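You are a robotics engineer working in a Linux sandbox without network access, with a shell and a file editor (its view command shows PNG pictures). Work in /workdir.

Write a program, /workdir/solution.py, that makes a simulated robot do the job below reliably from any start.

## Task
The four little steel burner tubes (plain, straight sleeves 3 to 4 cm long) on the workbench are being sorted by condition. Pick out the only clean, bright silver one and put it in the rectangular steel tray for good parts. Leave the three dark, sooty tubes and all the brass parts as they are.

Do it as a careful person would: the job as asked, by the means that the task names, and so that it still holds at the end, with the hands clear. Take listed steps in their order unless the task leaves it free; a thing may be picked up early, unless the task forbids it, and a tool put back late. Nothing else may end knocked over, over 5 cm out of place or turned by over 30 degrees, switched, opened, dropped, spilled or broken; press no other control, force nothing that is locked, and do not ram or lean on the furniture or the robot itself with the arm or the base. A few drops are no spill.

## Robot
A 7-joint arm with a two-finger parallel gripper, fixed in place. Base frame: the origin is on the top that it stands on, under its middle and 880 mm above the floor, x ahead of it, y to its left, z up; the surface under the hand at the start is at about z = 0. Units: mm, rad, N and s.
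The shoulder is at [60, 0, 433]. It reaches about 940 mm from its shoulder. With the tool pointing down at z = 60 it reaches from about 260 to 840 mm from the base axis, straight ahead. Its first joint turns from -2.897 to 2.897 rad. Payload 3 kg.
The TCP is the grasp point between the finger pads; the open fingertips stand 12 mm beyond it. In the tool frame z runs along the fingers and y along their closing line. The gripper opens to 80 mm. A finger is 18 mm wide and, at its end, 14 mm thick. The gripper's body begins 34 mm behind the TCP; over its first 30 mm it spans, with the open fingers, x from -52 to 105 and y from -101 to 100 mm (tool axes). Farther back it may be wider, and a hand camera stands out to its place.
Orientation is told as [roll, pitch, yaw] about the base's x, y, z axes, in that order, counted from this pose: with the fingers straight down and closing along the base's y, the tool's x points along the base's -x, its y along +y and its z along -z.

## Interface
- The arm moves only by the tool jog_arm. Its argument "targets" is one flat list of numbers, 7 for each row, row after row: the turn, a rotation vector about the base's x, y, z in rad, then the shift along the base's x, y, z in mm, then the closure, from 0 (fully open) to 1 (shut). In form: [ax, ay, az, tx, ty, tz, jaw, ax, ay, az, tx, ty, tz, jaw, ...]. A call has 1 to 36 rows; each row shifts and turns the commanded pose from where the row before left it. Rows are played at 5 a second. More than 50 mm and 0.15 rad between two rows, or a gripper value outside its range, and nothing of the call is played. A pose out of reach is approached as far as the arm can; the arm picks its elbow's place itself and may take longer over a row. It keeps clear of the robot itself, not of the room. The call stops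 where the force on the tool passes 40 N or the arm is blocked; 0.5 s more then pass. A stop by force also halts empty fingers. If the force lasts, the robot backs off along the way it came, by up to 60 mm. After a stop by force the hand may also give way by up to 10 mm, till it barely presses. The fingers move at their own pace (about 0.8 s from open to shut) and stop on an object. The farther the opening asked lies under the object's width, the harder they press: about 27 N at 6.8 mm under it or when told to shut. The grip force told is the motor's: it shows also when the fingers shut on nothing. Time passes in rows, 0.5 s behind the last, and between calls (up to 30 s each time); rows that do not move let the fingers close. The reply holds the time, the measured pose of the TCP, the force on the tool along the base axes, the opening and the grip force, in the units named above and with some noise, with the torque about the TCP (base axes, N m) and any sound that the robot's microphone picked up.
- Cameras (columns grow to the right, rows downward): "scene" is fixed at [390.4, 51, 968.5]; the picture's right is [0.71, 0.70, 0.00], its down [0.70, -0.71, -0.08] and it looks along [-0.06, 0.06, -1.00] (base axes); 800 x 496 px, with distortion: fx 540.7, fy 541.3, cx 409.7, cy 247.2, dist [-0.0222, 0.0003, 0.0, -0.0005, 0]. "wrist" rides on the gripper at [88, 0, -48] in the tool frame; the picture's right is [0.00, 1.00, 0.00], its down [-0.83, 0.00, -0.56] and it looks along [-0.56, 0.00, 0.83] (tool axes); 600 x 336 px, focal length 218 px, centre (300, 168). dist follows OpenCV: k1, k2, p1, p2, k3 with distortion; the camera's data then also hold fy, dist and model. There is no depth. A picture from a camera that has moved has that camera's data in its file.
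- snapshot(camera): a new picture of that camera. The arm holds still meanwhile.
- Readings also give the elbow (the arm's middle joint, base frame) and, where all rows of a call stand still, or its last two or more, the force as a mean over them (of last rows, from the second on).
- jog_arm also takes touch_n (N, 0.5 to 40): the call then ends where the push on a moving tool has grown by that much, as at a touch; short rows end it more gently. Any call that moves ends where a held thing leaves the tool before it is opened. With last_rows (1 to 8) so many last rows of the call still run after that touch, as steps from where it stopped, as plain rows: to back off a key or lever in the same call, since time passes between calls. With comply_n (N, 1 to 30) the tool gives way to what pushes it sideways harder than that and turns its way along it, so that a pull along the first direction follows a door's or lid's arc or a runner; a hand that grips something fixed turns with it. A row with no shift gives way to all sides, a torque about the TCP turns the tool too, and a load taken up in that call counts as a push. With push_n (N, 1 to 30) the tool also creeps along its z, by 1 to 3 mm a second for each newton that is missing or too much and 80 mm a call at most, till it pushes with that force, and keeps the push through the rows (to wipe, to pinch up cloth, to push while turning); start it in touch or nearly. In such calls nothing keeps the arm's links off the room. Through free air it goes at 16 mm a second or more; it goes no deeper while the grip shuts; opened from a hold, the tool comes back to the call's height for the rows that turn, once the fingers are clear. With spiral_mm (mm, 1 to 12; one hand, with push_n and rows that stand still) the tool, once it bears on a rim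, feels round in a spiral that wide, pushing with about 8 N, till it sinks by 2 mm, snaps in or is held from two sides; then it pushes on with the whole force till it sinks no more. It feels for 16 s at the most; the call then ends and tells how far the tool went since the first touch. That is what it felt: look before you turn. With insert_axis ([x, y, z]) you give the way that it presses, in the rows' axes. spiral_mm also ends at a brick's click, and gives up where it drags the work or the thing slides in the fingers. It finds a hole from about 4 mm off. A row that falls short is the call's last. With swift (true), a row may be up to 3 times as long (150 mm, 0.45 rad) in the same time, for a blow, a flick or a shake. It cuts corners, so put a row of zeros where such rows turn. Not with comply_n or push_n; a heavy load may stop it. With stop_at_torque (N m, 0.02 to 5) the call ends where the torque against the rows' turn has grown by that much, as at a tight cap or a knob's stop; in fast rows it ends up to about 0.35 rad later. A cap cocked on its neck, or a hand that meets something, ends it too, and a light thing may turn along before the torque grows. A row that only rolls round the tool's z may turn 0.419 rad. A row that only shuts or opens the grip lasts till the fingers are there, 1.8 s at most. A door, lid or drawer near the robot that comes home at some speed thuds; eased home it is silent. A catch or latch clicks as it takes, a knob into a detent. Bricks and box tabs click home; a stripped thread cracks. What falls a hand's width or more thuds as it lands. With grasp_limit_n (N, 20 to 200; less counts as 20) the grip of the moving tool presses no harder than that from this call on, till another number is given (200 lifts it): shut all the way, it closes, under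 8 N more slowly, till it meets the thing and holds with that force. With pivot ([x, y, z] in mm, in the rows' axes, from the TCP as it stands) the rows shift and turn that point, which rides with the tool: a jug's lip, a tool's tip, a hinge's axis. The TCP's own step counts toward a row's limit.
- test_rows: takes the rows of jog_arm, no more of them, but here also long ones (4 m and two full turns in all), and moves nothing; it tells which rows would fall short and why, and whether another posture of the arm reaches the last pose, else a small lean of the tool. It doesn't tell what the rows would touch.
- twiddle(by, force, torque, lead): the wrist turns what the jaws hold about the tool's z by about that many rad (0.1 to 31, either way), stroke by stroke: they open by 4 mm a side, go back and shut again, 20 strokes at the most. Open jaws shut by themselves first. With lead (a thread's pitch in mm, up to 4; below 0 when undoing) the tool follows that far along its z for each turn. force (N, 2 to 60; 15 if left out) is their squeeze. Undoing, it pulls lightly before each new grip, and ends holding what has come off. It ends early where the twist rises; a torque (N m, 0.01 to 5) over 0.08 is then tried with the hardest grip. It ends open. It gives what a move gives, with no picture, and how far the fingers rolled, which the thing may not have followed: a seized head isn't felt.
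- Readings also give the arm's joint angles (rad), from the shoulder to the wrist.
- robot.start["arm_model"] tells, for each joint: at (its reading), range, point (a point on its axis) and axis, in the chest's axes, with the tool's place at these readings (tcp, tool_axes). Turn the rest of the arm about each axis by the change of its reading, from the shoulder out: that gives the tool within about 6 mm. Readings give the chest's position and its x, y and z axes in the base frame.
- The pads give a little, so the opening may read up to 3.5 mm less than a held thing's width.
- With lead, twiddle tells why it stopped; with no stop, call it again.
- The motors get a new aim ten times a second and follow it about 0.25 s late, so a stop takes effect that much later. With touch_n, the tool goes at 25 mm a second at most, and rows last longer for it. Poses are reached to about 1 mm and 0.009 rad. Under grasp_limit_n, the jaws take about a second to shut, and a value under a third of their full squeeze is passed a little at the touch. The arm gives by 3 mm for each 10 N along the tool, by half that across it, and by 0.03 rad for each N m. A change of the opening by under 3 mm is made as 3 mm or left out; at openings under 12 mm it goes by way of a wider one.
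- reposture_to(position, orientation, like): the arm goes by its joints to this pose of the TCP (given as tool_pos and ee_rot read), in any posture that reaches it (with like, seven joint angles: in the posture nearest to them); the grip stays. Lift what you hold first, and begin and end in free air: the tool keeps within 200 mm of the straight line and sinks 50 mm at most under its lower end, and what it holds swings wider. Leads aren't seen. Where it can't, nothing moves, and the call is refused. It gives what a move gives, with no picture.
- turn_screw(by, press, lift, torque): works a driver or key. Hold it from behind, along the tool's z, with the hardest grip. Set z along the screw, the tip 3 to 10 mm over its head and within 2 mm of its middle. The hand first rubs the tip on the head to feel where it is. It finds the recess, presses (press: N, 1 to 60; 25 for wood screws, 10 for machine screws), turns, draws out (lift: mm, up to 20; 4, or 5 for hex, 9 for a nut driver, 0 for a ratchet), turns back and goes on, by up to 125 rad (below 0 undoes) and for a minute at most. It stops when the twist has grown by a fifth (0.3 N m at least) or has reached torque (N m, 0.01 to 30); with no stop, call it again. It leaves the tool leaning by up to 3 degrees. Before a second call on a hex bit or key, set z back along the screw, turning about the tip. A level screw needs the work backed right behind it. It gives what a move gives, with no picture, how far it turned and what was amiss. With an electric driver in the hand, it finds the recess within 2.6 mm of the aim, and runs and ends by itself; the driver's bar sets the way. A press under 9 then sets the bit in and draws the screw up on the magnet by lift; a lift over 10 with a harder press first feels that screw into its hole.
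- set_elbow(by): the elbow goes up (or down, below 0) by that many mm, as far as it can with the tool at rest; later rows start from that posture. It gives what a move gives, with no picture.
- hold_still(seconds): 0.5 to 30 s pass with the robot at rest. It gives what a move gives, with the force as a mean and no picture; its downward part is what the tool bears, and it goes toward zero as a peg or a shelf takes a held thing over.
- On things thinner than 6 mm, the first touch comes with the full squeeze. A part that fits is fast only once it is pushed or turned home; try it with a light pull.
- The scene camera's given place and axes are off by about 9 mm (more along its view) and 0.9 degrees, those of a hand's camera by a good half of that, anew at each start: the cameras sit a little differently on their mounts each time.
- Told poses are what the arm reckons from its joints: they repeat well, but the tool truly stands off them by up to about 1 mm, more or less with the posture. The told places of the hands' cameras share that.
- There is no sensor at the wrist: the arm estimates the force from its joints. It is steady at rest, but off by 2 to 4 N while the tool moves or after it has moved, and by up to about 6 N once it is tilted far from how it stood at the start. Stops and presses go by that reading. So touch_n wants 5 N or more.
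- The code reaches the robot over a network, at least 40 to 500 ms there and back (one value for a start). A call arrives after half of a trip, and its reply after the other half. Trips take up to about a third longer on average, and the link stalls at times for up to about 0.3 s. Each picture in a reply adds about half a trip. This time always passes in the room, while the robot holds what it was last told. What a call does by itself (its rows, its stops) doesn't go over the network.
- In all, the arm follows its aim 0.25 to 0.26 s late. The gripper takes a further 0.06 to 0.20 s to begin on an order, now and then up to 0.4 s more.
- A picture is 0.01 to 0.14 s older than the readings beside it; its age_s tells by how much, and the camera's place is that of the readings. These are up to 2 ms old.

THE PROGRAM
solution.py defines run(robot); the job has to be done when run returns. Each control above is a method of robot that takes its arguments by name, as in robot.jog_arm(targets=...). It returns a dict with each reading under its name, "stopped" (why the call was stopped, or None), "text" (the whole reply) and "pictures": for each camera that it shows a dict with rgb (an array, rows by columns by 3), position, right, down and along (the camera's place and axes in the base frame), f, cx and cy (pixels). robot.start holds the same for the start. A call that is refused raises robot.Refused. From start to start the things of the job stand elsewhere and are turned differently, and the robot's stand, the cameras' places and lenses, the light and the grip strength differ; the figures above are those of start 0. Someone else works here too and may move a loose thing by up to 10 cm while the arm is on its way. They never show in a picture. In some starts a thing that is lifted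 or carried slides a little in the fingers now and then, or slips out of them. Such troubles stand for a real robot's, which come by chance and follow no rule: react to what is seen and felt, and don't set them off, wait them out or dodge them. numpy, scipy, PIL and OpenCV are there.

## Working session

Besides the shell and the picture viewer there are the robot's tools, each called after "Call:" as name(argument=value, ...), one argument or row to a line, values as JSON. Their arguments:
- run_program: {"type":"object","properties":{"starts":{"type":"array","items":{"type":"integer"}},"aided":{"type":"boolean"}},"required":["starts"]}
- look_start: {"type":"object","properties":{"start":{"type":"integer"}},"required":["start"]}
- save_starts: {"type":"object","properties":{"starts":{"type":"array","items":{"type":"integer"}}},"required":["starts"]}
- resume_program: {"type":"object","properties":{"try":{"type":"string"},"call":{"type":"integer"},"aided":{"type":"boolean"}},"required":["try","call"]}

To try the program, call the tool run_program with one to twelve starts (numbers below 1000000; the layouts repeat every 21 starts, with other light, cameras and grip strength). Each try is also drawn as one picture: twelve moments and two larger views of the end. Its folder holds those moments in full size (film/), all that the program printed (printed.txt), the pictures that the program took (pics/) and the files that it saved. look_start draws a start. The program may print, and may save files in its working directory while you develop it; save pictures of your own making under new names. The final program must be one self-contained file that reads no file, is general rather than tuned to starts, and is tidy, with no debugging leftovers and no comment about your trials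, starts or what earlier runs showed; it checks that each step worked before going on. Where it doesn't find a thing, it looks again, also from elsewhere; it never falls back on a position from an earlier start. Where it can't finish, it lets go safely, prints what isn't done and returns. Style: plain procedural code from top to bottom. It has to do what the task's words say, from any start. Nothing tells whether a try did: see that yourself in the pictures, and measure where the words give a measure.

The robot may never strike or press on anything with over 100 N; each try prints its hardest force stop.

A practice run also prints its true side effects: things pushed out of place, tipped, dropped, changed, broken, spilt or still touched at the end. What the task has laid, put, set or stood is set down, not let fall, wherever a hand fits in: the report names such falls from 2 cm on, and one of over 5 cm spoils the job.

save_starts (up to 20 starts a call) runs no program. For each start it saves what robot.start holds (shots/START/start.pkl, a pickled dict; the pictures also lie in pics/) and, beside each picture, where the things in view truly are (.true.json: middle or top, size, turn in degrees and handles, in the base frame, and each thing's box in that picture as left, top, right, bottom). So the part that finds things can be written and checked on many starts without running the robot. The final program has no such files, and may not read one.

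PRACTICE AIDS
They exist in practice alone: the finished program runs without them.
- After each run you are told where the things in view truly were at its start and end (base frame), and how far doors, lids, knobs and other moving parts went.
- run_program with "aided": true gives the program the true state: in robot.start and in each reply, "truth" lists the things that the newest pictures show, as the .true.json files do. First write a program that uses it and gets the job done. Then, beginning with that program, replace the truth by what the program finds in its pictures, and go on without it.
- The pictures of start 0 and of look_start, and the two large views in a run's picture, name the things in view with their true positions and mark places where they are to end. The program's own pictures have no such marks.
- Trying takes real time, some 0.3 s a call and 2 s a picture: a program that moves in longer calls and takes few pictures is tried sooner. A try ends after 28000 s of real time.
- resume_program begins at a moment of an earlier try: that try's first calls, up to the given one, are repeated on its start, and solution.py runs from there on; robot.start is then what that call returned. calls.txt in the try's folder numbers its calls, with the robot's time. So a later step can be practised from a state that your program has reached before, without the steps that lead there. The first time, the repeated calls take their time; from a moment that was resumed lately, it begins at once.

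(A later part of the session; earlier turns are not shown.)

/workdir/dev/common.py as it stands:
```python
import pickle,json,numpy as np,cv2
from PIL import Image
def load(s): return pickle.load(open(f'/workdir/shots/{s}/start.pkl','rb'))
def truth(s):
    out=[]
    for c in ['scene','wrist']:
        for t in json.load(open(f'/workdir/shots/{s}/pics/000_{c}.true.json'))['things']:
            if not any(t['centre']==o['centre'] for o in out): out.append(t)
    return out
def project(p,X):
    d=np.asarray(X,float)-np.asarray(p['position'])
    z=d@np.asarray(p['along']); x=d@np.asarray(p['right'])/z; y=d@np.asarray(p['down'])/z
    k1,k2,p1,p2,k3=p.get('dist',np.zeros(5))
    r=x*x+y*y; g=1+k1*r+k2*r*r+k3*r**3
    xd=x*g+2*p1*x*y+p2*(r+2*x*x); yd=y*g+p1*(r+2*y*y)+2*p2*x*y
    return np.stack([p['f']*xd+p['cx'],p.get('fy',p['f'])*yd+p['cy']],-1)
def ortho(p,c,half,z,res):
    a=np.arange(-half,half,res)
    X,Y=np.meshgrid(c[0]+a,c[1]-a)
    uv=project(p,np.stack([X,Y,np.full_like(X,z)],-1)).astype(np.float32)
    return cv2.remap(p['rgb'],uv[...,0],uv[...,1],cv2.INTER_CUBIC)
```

Call:
run_program(
  starts=[0,1,3,4,5,6,7,8,9,10,11,12],
  aided=true,
)

```text
start 0: the program ran to its end; ended at 34 s after 31 calls; force stops 0; side effects: none; picture: runs/004_start0/film.png
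truly, at the start (base frame, mm): burner tube middle [276.0, 206.0, 6.0], turned 164.0 degrees; steel parts tray middle [566.0, -10.0, 11.0], turned 136.0 degrees; clamp lever middle [558.0, 210.0, 210.0], turned to 0.0 degrees (shut 0.0, open 90.0); top left small parts cabinet drawer middle [494.0, 543.0, 248.0], slid to 0.0 (shut 0.0, open 125.0); clamp ram middle [580.0, 190.0, 170.0], slid to 0.0 (shut 0.0, open 32.0); second left small parts cabinet drawer middle [494.0, 543.0, 175.0], slid to 0.0 (shut 0.0, open 125.0); domed cap middle [268.0, 284.0, 24.0], turned 0.0 degrees; short domed cap middle [279.0, 254.0, 20.0], turned 0.0 degrees; domed cap middle [232.0, 293.0, 25.0], turned 0.0 degrees; short burner tube middle [380.0, 218.0, 7.0], turned 40.0 degrees; top second small parts cabinet drawer middle [592.0, 543.0, 248.0], slid to 0.0 (shut 0.0, open 125.0); sealing pad middle [580.0, 190.0, 103.0], slid to -0.0 (shut 0.0, open 13.0); perforated disc middle [263.0, 357.0, 1.0], turned 0.0 degrees; domed cap middle [196.0, 294.0, 25.0], turned 0.0 degrees; third left small parts cabinet drawer middle [494.0, 543.0, 102.0], slid to 0.0 (shut 0.0, open 125.0); burner tube middle [370.0, 161.0, 6.0], turned 0.0 degrees
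truly, at the end (base frame, mm): burner tube middle [565.0, -10.0, 10.0], turned 59.0 degrees; steel parts tray middle [566.0, -10.0, 11.0], turned 136.0 degrees
truly, parts that move: clamp lever turns from 0 (shut) to 90 (open) degrees: 0 at the start, 0 to 0 on the way, 0 at the end; top left small parts cabinet drawer slides from 0 (shut) to 125 (open) mm: 0 at the start, 0 to 0 on the way, 0 at the end; clamp ram slides from 0 (shut) to 32 (open) mm: 0 at the start, 0 to 0 on the way, 0 at the end; second left small parts cabinet drawer slides from 0 (shut) to 125 (open) mm: 0 at the start, 0 to 0 on the way, 0 at the end; top second small parts cabinet drawer slides from 0 (shut) to 125 (open) mm: 0 at the start, 0 to 0 on the way, 0 at the end; sealing pad slides from 0 (shut) to 13 (open) mm: -0 at the start, -0 to -0 on the way, -0 at the end; third left small parts cabinet drawer slides from 0 (shut) to 125 (open) mm: 0 at the start, 0 to 0 on the way, 0 at the end; second second small parts cabinet drawer slides from 0 (shut) to 125 (open) mm: 0 at the start, 0 to 0 on the way, 0 at the end

start 1: the program ran to its end; ended at 37 s after 31 calls; force stops 0; side effects: none; picture: runs/004_start1/film.png
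truly, at the start (base frame, mm): burner tube middle [326.0, 206.0, 6.0], turned 164.0 degrees; steel parts tray middle [704.0, -50.0, 11.0], turned 89.0 degrees; clamp lever middle [608.0, 210.0, 210.0], turned to 0.0 degrees (shut 0.0, open 90.0); clamp ram middle [630.0, 190.0, 170.0], slid to 0.0 (shut 0.0, open 32.0); sealing pad middle [630.0, 190.0, 103.0], slid to -0.0 (shut 0.0, open 13.0); burner tube middle [420.0, 161.0, 6.0], turned 0.0 degrees; hand pump middle [730.0, 180.0, 123.0], slid to -0.0 (shut 0.0, open 40.0); burner tube middle [313.0, 130.0, 6.0], turned 20.0 degrees; vent button middle [685.0, 170.0, 32.0], slid to -0.0 (shut 0.0, open 4.0); short burner tube middle [430.0, 218.0, 7.0], turned 40.0 degrees; short domed cap middle [329.0, 254.0, 20.0], turned 0.0 degrees
truly, at the end (base frame, mm): burner tube middle [703.0, -48.0, 10.0], turned 90.0 degrees; steel parts tray middle [704.0, -50.0, 11.0], turned 89.0 degrees
truly, parts that move: clamp lever turns from 0 (shut) to 90 (open) degrees: 0 at the start, 0 to 0 on the way, 0 at the end; clamp ram slides from 0 (shut) to 32 (open) mm: 0 at the start, 0 to 0 on the way, 0 at the end; sealing pad slides from 0 (shut) to 13 (open) mm: -0 at the start, -0 to -0 on the way, -0 at the end; hand pump slides from 0 (shut) to 40 (open) mm: -0 at the start, -0 to -0 on the way, -0 at the end; vent button slides from 0 (shut) to 4 (open) mm: -0 at the start, -0 to -0 on the way, -0 at the end; brass wire wheel turns from 0 (shut) to 360 (open) degrees: 0 at the start, 0 to 0 on the way, 0 at the end; polisher start button slides from 0 (shut) to 4 (open) mm: -0 at the start, -0 to -0 on the way, -0 at the end

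start 3: the program ran to its end; ended at 32 s after 31 calls; force stops 0; side effects: none; picture: runs/004_start3/film.png
truly, at the start (base frame, mm): burner tube middle [226.0, 256.0, 6.0], turned 164.0 degrees; steel parts tray middle [468.0, 13.0, 11.0], turned 65.0 degrees; clamp ram middle [530.0, 240.0, 170.0], slid to 0.0 (shut 0.0, open 32.0); clamp lever middle [508.0, 260.0, 210.0], turned to 0.0 degrees (shut 0.0, open 90.0); sealing pad middle [530.0, 240.0, 103.0], slid to -0.0 (shut 0.0, open 13.0); hand pump middle [630.0, 230.0, 123.0], slid to -0.0 (shut 0.0, open 40.0); vent button middle [585.0, 220.0, 32.0], slid to -0.0 (shut 0.0, open 4.0); burner tube middle [320.0, 211.0, 6.0], turned 0.0 degrees
truly, at the end (base frame, mm): burner tube middle [468.0, 16.0, 10.0], turned 90.0 degrees; steel parts tray middle [468.0, 13.0, 11.0], turned 65.0 degrees
truly, parts that move: clamp ram slides from 0 (shut) to 32 (open) mm: 0 at the start, 0 to 0 on the way, 0 at the end; clamp lever turns from 0 (shut) to 90 (open) degrees: 0 at the start, 0 to 0 on the way, 0 at the end; sealing pad slides from 0 (shut) to 13 (open) mm: -0 at the start, -0 to -0 on the way, -0 at the end; hand pump slides from 0 (shut) to 40 (open) mm: -0 at the start, -0 to -0 on the way, -0 at the end; vent button slides from 0 (shut) to 4 (open) mm: -0 at the start, -0 to -0 on the way, -0 at the end; gauge needle turns from 0 (shut) to 275 (open) degrees: -0 at the start, -0 to -0 on the way, -0 at the end

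start 4: the program ran to its end; ended at 42 s after 31 calls; force stops 0; side effects: none; picture: runs/004_start4/film.png
truly, at the start (base frame, mm): burner tube middle [326.0, 206.0, 6.0], turned 164.0 degrees; steel parts tray middle [582.0, 13.0, 11.0], turned 150.0 degrees; clamp lever middle [608.0, 210.0, 210.0], turned to 0.0 degrees (shut 0.0, open 90.0); clamp ram middle [630.0, 190.0, 170.0], slid to 0.0 (shut 0.0, open 32.0); sealing pad middle [630.0, 190.0, 103.0], slid to -0.0 (shut 0.0, open 13.0); hand pump middle [730.0, 180.0, 123.0], slid to -0.0 (shut 0.0, open 40.0); gauge needle middle [708.0, 248.0, 103.0], turned to -0.0 degrees (shut 0.0, open 275.0); burner tube middle [420.0, 161.0, 6.0], turned 0.0 degrees; short burner tube middle [430.0, 218.0, 7.0], turned 40.0 degrees; vent button middle [685.0, 170.0, 32.0], slid to -0.0 (shut 0.0, open 4.0); short domed cap middle [329.0, 254.0, 20.0], turned 0.0 degrees; domed cap middle [318.0, 284.0, 24.0], turned 0.0 degrees; burner tube middle [313.0, 130.0, 6.0], turned 20.0 degrees; domed cap middle [282.0, 293.0, 25.0], turned 0.0 degrees; knurled ring nut middle [271.0, 208.0, 4.0], turned 0.0 degrees; knurled ring nut middle [273.0, 226.0, 4.0], turned 0.0 degrees
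truly, at the end (base frame, mm): burner tube middle [582.0, 12.0, 10.0], turned 115.0 degrees; steel parts tray middle [582.0, 13.0, 11.0], turned 150.0 degrees
truly, parts that move: clamp lever turns from 0 (shut) to 90 (open) degrees: 0 at the start, 0 to 0 on the way, 0 at the end; clamp ram slides from 0 (shut) to 32 (open) mm: 0 at the start, 0 to 0 on the way, 0 at the end; sealing pad slides from 0 (shut) to 13 (open) mm: -0 at the start, -0 to -0 on the way, -0 at the end; hand pump slides from 0 (shut) to 40 (open) mm: -0 at the start, -0 to -0 on the way, -0 at the end; gauge needle turns from 0 (shut) to 275 (open) degrees: -0 at the start, -0 to -0 on the way, -0 at the end; vent button slides from 0 (shut) to 4 (open) mm: -0 at the start, -0 to -0 on the way, -0 at the end; second left small parts cabinet drawer slides from 0 (shut) to 125 (open) mm: 0 at the start, 0 to 0 on the way, 0 at the end

start 5: the program ran to its end; ended at 48 s after 31 calls; force stops 0; side effects: none; picture: runs/004_start5/film.png
truly, at the start (base frame, mm): burner tube middle [276.0, 206.0, 6.0], turned 164.0 degrees; steel parts tray middle [553.0, -4.0, 11.0], turned -165.0 degrees; clamp ram middle [580.0, 190.0, 170.0], slid to 0.0 (shut 0.0, open 32.0); clamp lever middle [558.0, 210.0, 210.0], turned to 0.0 degrees (shut 0.0, open 90.0); sealing pad middle [580.0, 190.0, 103.0], slid to -0.0 (shut 0.0, open 13.0); hand pump middle [680.0, 180.0, 123.0], slid to -0.0 (shut 0.0, open 40.0); vent button middle [635.0, 170.0, 32.0], slid to -0.0 (shut 0.0, open 4.0); burner tube middle [370.0, 161.0, 6.0], turned 0.0 degrees; burner tube middle [263.0, 130.0, 6.0], turned 20.0 degrees; lid of the wax tin middle [770.0, 130.0, 20.0], turned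 0.0 degrees; gauge needle middle [658.0, 248.0, 103.0], turned to -0.0 degrees (shut 0.0, open 275.0)
truly, at the end (base frame, mm): burner tube middle [553.0, -4.0, 10.0], turned 85.0 degrees; steel parts tray middle [553.0, -4.0, 11.0], turned -165.0 degrees
truly, parts that move: clamp ram slides from 0 (shut) to 32 (open) mm: 0 at the start, 0 to 0 on the way, 0 at the end; clamp lever turns from 0 (shut) to 90 (open) degrees: 0 at the start, 0 to 0 on the way, 0 at the end; sealing pad slides from 0 (shut) to 13 (open) mm: -0 at the start, -0 to -0 on the way, -0 at the end; hand pump slides from 0 (shut) to 40 (open) mm: -0 at the start, -0 to -0 on the way, -0 at the end; vent button slides from 0 (shut) to 4 (open) mm: -0 at the start, -0 to -0 on the way, -0 at the end; gauge needle turns from 0 (shut) to 275 (open) degrees: -0 at the start, -0 to -0 on the way, -0 at the end; brass wire wheel turns from 0 (shut) to 360 (open) degrees: 0 at the start, 0 to 0 on the way, 0 at the end

start 6: the program ran to its end; ended at 38 s after 31 calls; force stops 0; side effects: none; picture: runs/004_start6/film.png
truly, at the start (base frame, mm): burner tube middle [326.0, 206.0, 6.0], turned 164.0 degrees; steel parts tray middle [633.0, -77.0, 11.0], turned -158.0 degrees; 19 mm spanner middle [313.0, 606.0, 399.0], turned -102.0 degrees; top left small parts cabinet drawer middle [545.0, 543.0, 248.0], slid to 0.0 (shut 0.0, open 125.0); domed cap middle [282.0, 293.0, 25.0], turned 0.0 degrees; domed cap middle [246.0, 294.0, 25.0], turned 0.0 degrees; domed cap middle [318.0, 284.0, 24.0], turned 0.0 degrees; second left small parts cabinet drawer middle [545.0, 543.0, 175.0], slid to 0.0 (shut 0.0, open 125.0); domed cap middle [215.0, 294.0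, 26.0], turned 0.0 degrees; air chamber middle [193.0, 334.0, 21.0], turned -33.0 degrees; perforated disc middle [313.0, 357.0, 1.0], turned 0.0 degrees; short domed cap middle [329.0, 254.0, 20.0], turned 0.0 degrees; air chamber middle [150.0, 335.0, 21.0], turned 55.0 degrees; knurled ring nut middle [270.0, 242.0, 4.0], turned 0.0 degrees; burner nozzle middle [163.0, 273.0, 17.0], turned 0.0 degrees; air chamber middle [113.0, 333.0, 21.0], turned 92.0 degrees
truly, at the end (base frame, mm): burner tube middle [633.0, -77.0, 10.0], turned 52.0 degrees; steel parts tray middle [633.0, -77.0, 11.0], turned -158.0 degrees
truly, parts that move: top left small parts cabinet drawer slides from 0 (shut) to 125 (open) mm: 0 at the start, 0 to 0 on the way, 0 at the end; second left small parts cabinet drawer slides from 0 (shut) to 125 (open) mm: 0 at the start, 0 to 0 on the way, 0 at the end; clamp lever turns from 0 (shut) to 90 (open) degrees: 0 at the start, 0 to 0 on the way, 0 at the end; clamp ram slides from 0 (shut) to 32 (open) mm: 0 at the start, 0 to 0 on the way, 0 at the end; sealing pad slides from 0 (shut) to 13 (open) mm: -0 at the start, -0 to -0 on the way, -0 at the end; vent button slides from 0 (shut) to 4 (open) mm: -0 at the start, -0 to -0 on the way, -0 at the end; hand pump slides from 0 (shut) to 40 (open) mm: -0 at the start, -0 to -0 on the way, -0 at the end

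start 7: the program ran to its end; ended at 36 s after 31 calls; force stops 0; side effects: none; picture: runs/004_start7/film.png
truly, at the start (base frame, mm): burner tube middle [226.0, 256.0, 6.0], turned 164.0 degrees; steel parts tray middle [407.0, 6.0, 11.0], turned -8.0 degrees
truly, at the end (base frame, mm): burner tube middle [406.0, 6.0, 10.0], turned 90.0 degrees; steel parts tray middle [407.0, 6.0, 11.0], turned -8.0 degrees
truly, parts that move: clamp lever turns from 0 (shut) to 90 (open) degrees: 0 at the start, 0 to 0 on the way, 0 at the end; clamp ram slides from 0 (shut) to 32 (open) mm: 0 at the start, 0 to 0 on the way, 0 at the end; sealing pad slides from 0 (shut) to 13 (open) mm: -0 at the start, -0 to -0 on the way, -0 at the end; hand pump slides from 0 (shut) to 40 (open) mm: -0 at the start, -0 to -0 on the way, -0 at the end; vent button slides from 0 (shut) to 4 (open) mm: -0 at the start, -0 to -0 on the way, -0 at the end; gauge needle turns from 0 (shut) to 275 (open) degrees: -0 at the start, -0 to -0 on the way, -0 at the end

start 8: the program ran to its end; ended at 34 s after 31 calls; force stops 0; side effects: none; picture: runs/004_start8/film.png
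truly, at the start (base frame, mm): burner tube middle [326.0, 206.0, 6.0], turned 164.0 degrees; steel parts tray middle [667.0, -101.0, 11.0], turned -6.0 degrees; clamp lever middle [608.0, 210.0, 210.0], turned to 0.0 degrees (shut 0.0, open 90.0); clamp ram middle [630.0, 190.0, 170.0], slid to 0.0 (shut 0.0, open 32.0); sealing pad middle [630.0, 190.0, 103.0], slid to -0.0 (shut 0.0, open 13.0); burner tube middle [420.0, 161.0, 6.0], turned 0.0 degrees; short burner tube middle [430.0, 218.0, 7.0], turned 40.0 degrees; short domed cap middle [329.0, 254.0, 20.0], turned 0.0 degrees; burner tube middle [313.0, 130.0, 6.0], turned 20.0 degrees; domed cap middle [318.0, 284.0, 24.0], turned 0.0 degrees; knurled ring nut middle [271.0, 208.0, 4.0], turned 0.0 degrees; domed cap middle [282.0, 293.0, 25.0], turned 0.0 degrees; knurled ring nut middle [273.0, 226.0, 4.0], turned 0.0 degrees; knurled ring nut middle [270.0, 242.0, 4.0], turned 0.0 degrees; hand pump middle [730.0, 180.0, 123.0], slid to -0.0 (shut 0.0, open 40.0); domed cap middle [246.0, 294.0, 25.0], turned 0.0 degrees
truly, at the end (base frame, mm): burner tube middle [668.0, -101.0, 10.0], turned 29.0 degrees; steel parts tray middle [667.0, -101.0, 11.0], turned -6.0 degrees
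truly, parts that move: clamp lever turns from 0 (shut) to 90 (open) degrees: 0 at the start, 0 to 0 on the way, 0 at the end; clamp ram slides from 0 (shut) to 32 (open) mm: 0 at the start, 0 to 0 on the way, 0 at the end; sealing pad slides from 0 (shut) to 13 (open) mm: -0 at the start, -0 to -0 on the way, -0 at the end; hand pump slides from 0 (shut) to 40 (open) mm: -0 at the start, -0 to -0 on the way, -0 at the end; vent button slides from 0 (shut) to 4 (open) mm: -0 at the start, -0 to -0 on the way, -0 at the end

start 9: the program ran to its end; ended at 39 s after 31 calls; force stops 0; side effects: none; picture: runs/004_start9/film.png
truly, at the start (base frame, mm): burner tube middle [276.0, 206.0, 6.0], turned 164.0 degrees; steel parts tray middle [553.0, -29.0, 11.0], turned -10.0 degrees; clamp lever middle [558.0, 210.0, 210.0], turned to 0.0 degrees (shut 0.0, open 90.0); clamp ram middle [580.0, 190.0, 170.0], slid to 0.0 (shut 0.0, open 32.0); sealing pad middle [580.0, 190.0, 103.0], slid to -0.0 (shut 0.0, open 13.0); hand pump middle [680.0, 180.0, 123.0], slid to -0.0 (shut 0.0, open 40.0); gauge needle middle [658.0, 248.0, 103.0], turned to -0.0 degrees (shut 0.0, open 275.0); burner tube middle [370.0, 161.0, 6.0], turned 0.0 degrees; short burner tube middle [380.0, 218.0, 7.0], turned 40.0 degrees; vent button middle [635.0, 170.0, 32.0], slid to -0.0 (shut 0.0, open 4.0); short domed cap middle [279.0, 254.0, 20.0], turned 0.0 degrees; domed cap middle [268.0, 284.0, 24.0], turned 0.0 degrees; burner tube middle [263.0, 130.0, 6.0], turned 20.0 degrees; domed cap middle [232.0, 293.0, 25.0], turned 0.0 degrees; knurled ring nut middle [221.0, 208.0, 4.0], turned 0.0 degrees; knurled ring nut middle [223.0, 226.0, 4.0], turned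 0.0 degrees
truly, at the end (base frame, mm): burner tube middle [552.0, -30.0, 10.0], turned 85.0 degrees; steel parts tray middle [553.0, -29.0, 11.0], turned -10.0 degrees
truly, parts that move: clamp lever turns from 0 (shut) to 90 (open) degrees: 0 at the start, 0 to 0 on the way, 0 at the end; clamp ram slides from 0 (shut) to 32 (open) mm: 0 at the start, 0 to 0 on the way, 0 at the end; sealing pad slides from 0 (shut) to 13 (open) mm: -0 at the start, -0 to -0 on the way, -0 at the end; hand pump slides from 0 (shut) to 40 (open) mm: -0 at the start, -0 to -0 on the way, -0 at the end; gauge needle turns from 0 (shut) to 275 (open) degrees: -0 at the start, -0 to -0 on the way, -0 at the end; vent button slides from 0 (shut) to 4 (open) mm: -0 at the start, -0 to -0 on the way, -0 at the end; top second small parts cabinet drawer slides from 0 (shut) to 125 (open) mm: 0 at the start, 0 to 0 on the way, 0 at the end; second left small parts cabinet drawer slides from 0 (shut) to 125 (open) mm: 0 at the start, 0 to 0 on the way, 0 at the end

start 10: the program ran to its end; ended at 35 s after 31 calls; force stops 0; side effects: none; picture: runs/004_start10/film.png
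truly, at the start (base frame, mm): burner tube middle [276.0, 206.0, 6.0], turned 164.0 degrees; steel parts tray middle [488.0, -52.0, 11.0], turned 6.0 degrees; clamp ram middle [580.0, 190.0, 170.0], slid to 0.0 (shut 0.0, open 32.0); clamp lever middle [558.0, 210.0, 210.0], turned to 0.0 degrees (shut 0.0, open 90.0); sealing pad middle [580.0, 190.0, 103.0], slid to -0.0 (shut 0.0, open 13.0); hand pump middle [680.0, 180.0, 123.0], slid to -0.0 (shut 0.0, open 40.0); vent button middle [635.0, 170.0, 32.0], slid to -0.0 (shut 0.0, open 4.0); gauge needle middle [658.0, 248.0, 103.0], turned to -0.0 degrees (shut 0.0, open 275.0); lid of the wax tin middle [770.0, 130.0, 20.0], turned 0.0 degrees; tin of wax middle [770.0, 130.0, 11.0], turned 0.0 degrees; burner tube middle [370.0, 161.0, 6.0], turned 0.0 degrees; short burner tube middle [380.0, 218.0, 7.0], turned 40.0 degrees; burner tube middle [263.0, 130.0, 6.0], turned 20.0 degrees; brass wire wheel middle [860.0, 280.0, 135.0], turned to 0.0 degrees (shut 0.0, open 360.0); short domed cap middle [279.0, 254.0, 20.0], turned 0.0 degrees
truly, at the end (base frame, mm): burner tube middle [487.0, -52.0, 10.0], turned 145.0 degrees; steel parts tray middle [488.0, -52.0, 11.0], turned 6.0 degrees
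truly, parts that move: clamp ram slides from 0 (shut) to 32 (open) mm: 0 at the start, 0 to 0 on the way, 0 at the end; clamp lever turns from 0 (shut) to 90 (open) degrees: 0 at the start, 0 to 0 on the way, 0 at the end; sealing pad slides from 0 (shut) to 13 (open) mm: -0 at the start, -0 to -0 on the way, -0 at the end; hand pump slides from 0 (shut) to 40 (open) mm: -0 at the start, -0 to -0 on the way, -0 at the end; vent button slides from 0 (shut) to 4 (open) mm: -0 at the start, -0 to -0 on the way, -0 at the end; gauge needle turns from 0 (shut) to 275 (open) degrees: -0 at the start, -0 to -0 on the way, -0 at the end; brass wire wheel turns from 0 (shut) to 360 (open) degrees: 0 at the start, 0 to 0 on the way, 0 at the end

start 11: the program ran to its end; ended at 37 s after 31 calls; force stops 0; side effects: none; picture: runs/004_start11/film.png
truly, at the start (base frame, mm): burner tube middle [276.0, 256.0, 6.0], turned 164.0 degrees; steel parts tray middle [564.0, 80.0, 11.0], turned -31.0 degrees
truly, at the end (base frame, mm): burner tube middle [563.0, 75.0, 10.0], turned -90.0 degrees; steel parts tray middle [564.0, 80.0, 11.0], turned -31.0 degrees
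truly, parts that move: clamp lever turns from 0 (shut) to 90 (open) degrees: 0 at the start, 0 to 0 on the way, 0 at the end; clamp ram slides from 0 (shut) to 32 (open) mm: 0 at the start, 0 to 0 on the way, 0 at the end; sealing pad slides from 0 (shut) to 13 (open) mm: -0 at the start, -0 to -0 on the way, -0 at the end; hand pump slides from 0 (shut) to 40 (open) mm: -0 at the start, -0 to -0 on the way, -0 at the end; vent button slides from 0 (shut) to 4 (open) mm: -0 at the start, -0 to -0 on the way, -0 at the end; gauge needle turns from 0 (shut) to 275 (open) degrees: -0 at the start, -0 to -0 on the way, -0 at the end; brass wire wheel turns from 0 (shut) to 360 (open) degrees: 0 at the start, 0 to 0 on the way, 0 at the end

start 12: the program ran to its end; ended at 35 s after 31 calls; force stops 0; side effects: none; picture: runs/004_start12/film.png
truly, at the start (base frame, mm): burner tube middle [226.0, 256.0, 6.0], turned 164.0 degrees; steel parts tray middle [551.0, 46.0, 11.0], turned -69.0 degrees; clamp ram middle [530.0, 240.0, 170.0], slid to 0.0 (shut 0.0, open 32.0); clamp lever middle [508.0, 260.0, 210.0], turned to 0.0 degrees (shut 0.0, open 90.0); sealing pad middle [530.0, 240.0, 103.0], slid to -0.0 (shut 0.0, open 13.0); hand pump middle [630.0, 230.0, 123.0], slid to -0.0 (shut 0.0, open 40.0)
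truly, at the end (base frame, mm): burner tube middle [551.0, 48.0, 10.0], turned 90.0 degrees; steel parts tray middle [551.0, 46.0, 11.0], turned -69.0 degrees
truly, parts that move: clamp ram slides from 0 (shut) to 32 (open) mm: 0 at the start, 0 to 0 on the way, 0 at the end; clamp lever turns from 0 (shut) to 90 (open) degrees: 0 at the start, 0 to 0 on the way, 0 at the end; sealing pad slides from 0 (shut) to 13 (open) mm: -0 at the start, -0 to -0 on the way, -0 at the end; hand pump slides from 0 (shut) to 40 (open) mm: -0 at the start, -0 to -0 on the way, -0 at the end; gauge needle turns from 0 (shut) to 275 (open) degrees: -0 at the start, -0 to -0 on the way, -0 at the end; vent button slides from 0 (shut) to 4 (open) mm: -0 at the start, -0 to -0 on the way, -0 at the end; brass wire wheel turns from 0 (shut) to 360 (open) degrees: 0 at the start, 0 to 0 on the way, 0 at the end
```

```bash
cd /workdir/dev; cat >> common.py <<'E'
import glob,os
def runs(pat='004'):
    out={}
    for d in sorted(glob.glob(f'/workdir/runs/{pat}_start*'),key=lambda d:int(d.split('start')[-1])):
        if os.path.exists(d+'/log.pkl'): out[int(d.split('start')[-1])]=pickle.load(open(d+'/log.pkl','rb'))
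    return out
def sheet(ims,n,name):
    ims=list(ims)
    while len(ims)%n: ims.append(np.zeros_like(ims[0]))
    Image.fromarray(np.vstack([np.hstack(ims[i:i+n]) for i in range(0,len(ims),n)])).save(name)
def label(im,t):
    im=np.ascontiguousarray(im); cv2.putText(im,str(t),(3,14),0,0.45,(0,255,255),1); return im
E
python3 -c "
from common import *
R=runs()
ims=[]
for s,d in R.items():
    print(s,d['ev'],[ (l['gripper_width']) for l in d['log'] if l['tag']=='move'][7:14],[(l['tool_pos'][2]) for l in d['log'] if l['tag']=='move' and l['stopped']], [(l['goal'],l['tool_pos']) for l in d['log'] if l['tag']=='move' and np.linalg.norm(np.array(l['goal'])-l['tool_pos'])>4])
    for l in d['log']:
        if l['tag'] in ('park','survey','t200','t130','t70'):
            c=l['K']['tube']['centre']
            ims.append(label(ortho(l['pic'],np.array(c)+[30,-20,0],95,6,1.0),f'{s} {l[\"tag\"]}'))
sheet(ims,10,'o.png')
"
```

```text
0 [('lift', 18.2, 'tube', [276.0, 206.0, 6.0], 164.0, [276.0, 205.0, 47.0], 170.0), ('via', 21.0, 'tube', [276.0, 206.0, 47.0], 170.0, [339.0, 20.0, 47.0], 102.0), ('over', 23.2, 'tube', [339.0, 20.0, 47.0], 102.0, [566.0, -10.0, 47.0], 104.0), ('end150', 28.8, 'tube', [566.0, -10.0, 47.0], 104.0, [565.0, -10.0, 10.0], 59.0)] [40.0, 11.4, 11.4, 11.4, 11.4, 11.4, 11.4] [18.2] []
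1 [('lift', 18.1, 'tube', [326.0, 206.0, 6.0], 164.0, [326.0, 205.0, 48.0], -65.0), ('via', 21.3, 'tube', [326.0, 205.0, 47.0], -67.0, [339.0, 20.0, 47.0], -12.0), ('over', 24.2, 'tube', [339.0, 20.0, 47.0], -7.0, [703.0, -50.0, 48.0], 91.0), ('end150', 30.8, 'tube', [703.0, -50.0, 48.0], 91.0, [703.0, -48.0, 10.0], 90.0)] [40.0, 11.4, 11.4, 11.4, 11.4, 11.4, 11.4] [] []
3 [('lift', 17.6, 'tube', [226.0, 256.0, 6.0], 164.0, [226.0, 256.0, 47.0], -13.0), ('via', 20.4, 'tube', [226.0, 256.0, 47.0], -12.0, [340.0, 21.0, 44.0], 95.0), ('over', 22.1, 'tube', [340.0, 21.0, 44.0], 95.0, [468.0, 13.0, 44.0], 94.0), ('end150', 27.4, 'tube', [468.0, 13.0, 44.0], 94.0, [468.0, 16.0, 10.0], 90.0)] [40.0, 11.0, 11.0, 11.0, 11.0, 11.0, 11.0] [20.9] [([np.float64(468.0), np.float64(13.0), 16], [468.2, 12.8, 20.9])]
4 [('lift', 21.8, 'tube', [326.0, 206.0, 6.0], 164.0, [327.0, 205.0, 47.0], -16.0), ('via', 25.6, 'tube', [327.0, 205.0, 47.0], -17.0, [340.0, 20.0, 47.0], -119.0), ('over', 28.7, 'tube', [340.0, 20.0, 47.0], -114.0, [582.0, 12.0, 47.0], -126.0), ('end150', 35.6, 'tube', [582.0, 12.0, 47.0], -126.0, [582.0, 12.0, 10.0], 115.0)] [40.0, 11.2, 11.2, 11.2, 11.2, 11.2, 11.2] [18.0] []
5 [('lift', 25.5, 'tube', [276.0, 206.0, 6.0], 164.0, [276.0, 206.0, 48.0], -3.0), ('via', 30.0, 'tube', [276.0, 206.0, 48.0], -2.0, [340.0, 20.0, 47.0], 42.0), ('over', 33.5, 'tube', [340.0, 20.0, 47.0], 43.0, [553.0, -3.0, 47.0], -43.0), ('end150', 41.5, 'tube', [553.0, -3.0, 47.0], -43.0, [553.0, -4.0, 10.0], 85.0)] [40.1, 11.2, 11.2, 11.2, 11.2, 11.2, 11.2] [17.8] []
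6 [('lift', 20.5, 'tube', [326.0, 206.0, 6.0], 164.0, [326.0, 206.0, 47.0], -7.0), ('via', 23.8, 'tube', [326.0, 206.0, 47.0], -9.0, [340.0, 20.0, 48.0], -95.0), ('over', 26.5, 'tube', [340.0, 20.0, 48.0], -95.0, [633.0, -77.0, 47.0], -97.0), ('end150', 32.6, 'tube', [633.0, -77.0, 47.0], -97.0, [633.0, -77.0, 10.0], 52.0)] [40.0, 11.2, 11.2, 11.2, 11.2, 11.2, 11.2] [18.1] []
7 [('lift', 20.0, 'tube', [226.0, 256.0, 6.0], 164.0, [226.0, 256.0, 48.0], -13.0), ('via', 23.2, 'tube', [226.0, 256.0, 48.0], -15.0, [339.0, 20.0, 47.0], -61.0), ('over', 24.6, 'tube', [339.0, 20.0, 47.0], -61.0, [407.0, 5.0, 48.0], -91.0), ('end150', 30.7, 'tube', [407.0, 5.0, 48.0], -91.0, [406.0, 6.0, 10.0], 90.0)] [40.0, 11.2, 11.2, 11.2, 11.2, 11.2, 11.2] [17.5] []
8 [('lift', 17.8, 'tube', [326.0, 206.0, 6.0], 164.0, [327.0, 205.0, 48.0], -18.0), ('via', 20.7, 'tube', [327.0, 205.0, 47.0], -17.0, [340.0, 19.0, 47.0], -102.0), ('over', 23.4, 'tube', [340.0, 19.0, 47.0], -94.0, [667.0, -102.0, 48.0], -95.0), ('end150', 28.7, 'tube', [667.0, -102.0, 48.0], -95.0, [668.0, -101.0, 10.0], 29.0)] [40.0, 11.2, 11.2, 11.2, 11.2, 11.2, 11.2] [] []
9 [('lift', 21.2, 'tube', [276.0, 206.0, 6.0], 164.0, [276.0, 205.0, 48.0], -131.0), ('via', 24.6, 'tube', [276.0, 205.0, 48.0], -135.0, [339.0, 19.0, 47.0], 135.0), ('over', 27.1, 'tube', [339.0, 19.0, 47.0], 129.0, [553.0, -30.0, 48.0], 139.0), ('end150', 33.5, 'tube', [553.0, -30.0, 48.0], 139.0, [552.0, -30.0, 10.0], 85.0)] [40.2, 11.3, 11.3, 11.3, 11.3, 11.3, 11.3] [17.8] []
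10 [('lift', 19.3, 'tube', [276.0, 206.0, 6.0], 164.0, [276.0, 205.0, 47.0], -3.0), ('via', 22.1, 'tube', [276.0, 205.0, 47.0], -7.0, [339.0, 20.0, 47.0], -85.0), ('over', 23.6, 'tube', [339.0, 20.0, 47.0], -86.0, [488.0, -52.0, 47.0], -88.0), ('end150', 29.2, 'tube', [488.0, -52.0, 47.0], -88.0, [487.0, -52.0, 10.0], 145.0)] [40.0, 11.4, 11.4, 11.4, 11.4, 11.4, 11.6] [17.7] []
11 [('lift', 18.9, 'tube', [276.0, 256.0, 6.0], 164.0, [276.0, 255.0, 47.0], -9.0), ('via', 22.3, 'tube', [276.0, 255.0, 47.0], -10.0, [340.0, 19.0, 47.0], -96.0), ('over', 24.9, 'tube', [340.0, 19.0, 47.0], -97.0, [563.0, 80.0, 47.0], 91.0), ('end150', 31.3, 'tube', [563.0, 80.0, 47.0], 91.0, [563.0, 75.0, 10.0], -90.0)] [40.0, 11.5, 11.5, 11.5, 11.5, 11.5, 11.5] [18.9] []
12 [('lift', 17.9, 'tube', [226.0, 256.0, 6.0], 164.0, [225.0, 256.0, 46.0], 164.0), ('via', 20.9, 'tube', [226.0, 256.0, 47.0], 164.0, [340.0, 20.0, 47.0], 90.0), ('over', 23.6, 'tube', [340.0, 20.0, 47.0], 90.0, [552.0, 47.0, 47.0], 90.0), ('end150', 29.2, 'tube', [552.0, 47.0, 47.0], 90.0, [551.0, 48.0, 10.0], 90.0)] [40.0, 11.3, 11.3, 11.3, 11.3, 11.3, 11.3] [18.7] []
```

View /workdir/dev/o.png

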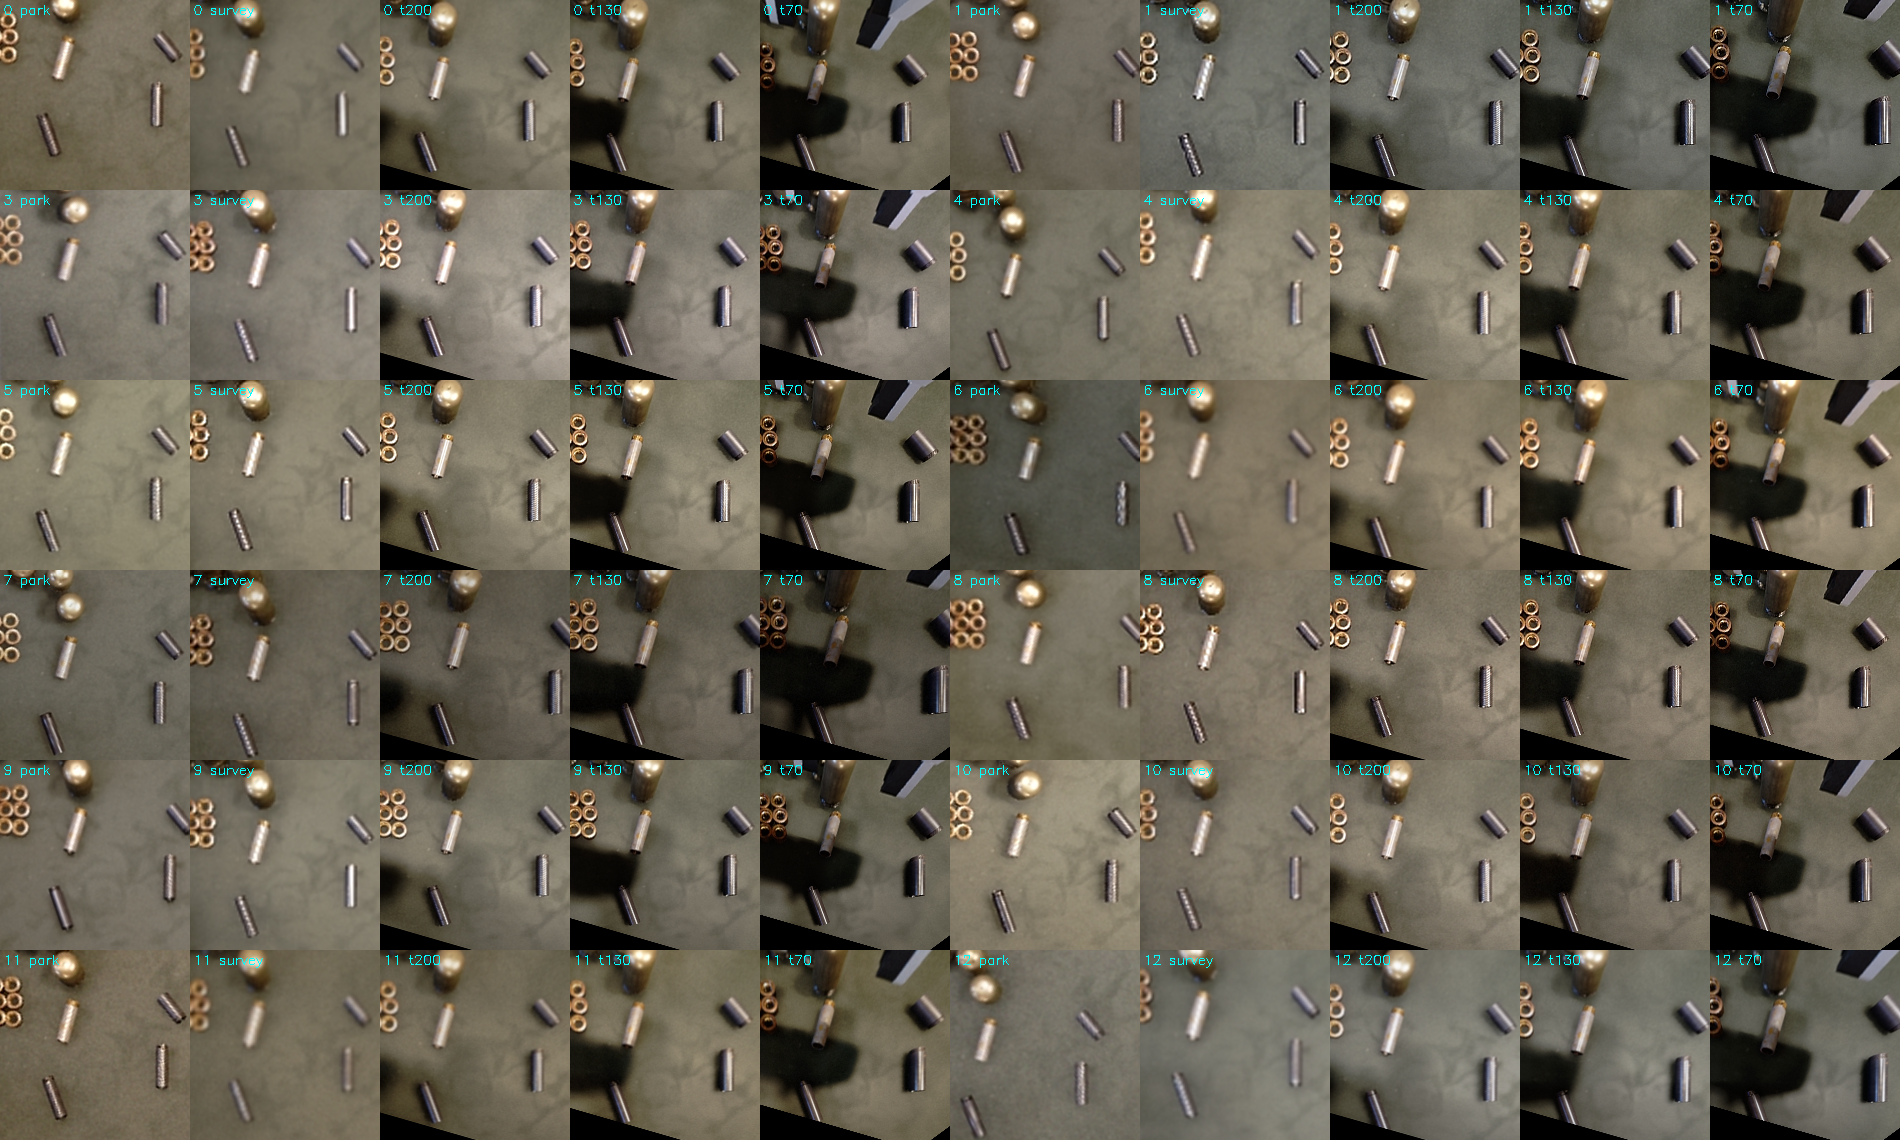

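```bash
cd /workdir/dev; python3 -c "
from common import *
R=runs()
ims=[]
for s,d in R.items():
    for l in d['log']:
        if l['tag'] in ('park','survey','via','over','end150','endpark'):
            c=l['K']['tray']['centre']
            ims.append(label(ortho(l['pic'],np.array(c),128,22,1.6),f'{s} {l[\"tag\"]}'))
sheet(ims,12,'o.png')
"
```

```text
(no output)
```

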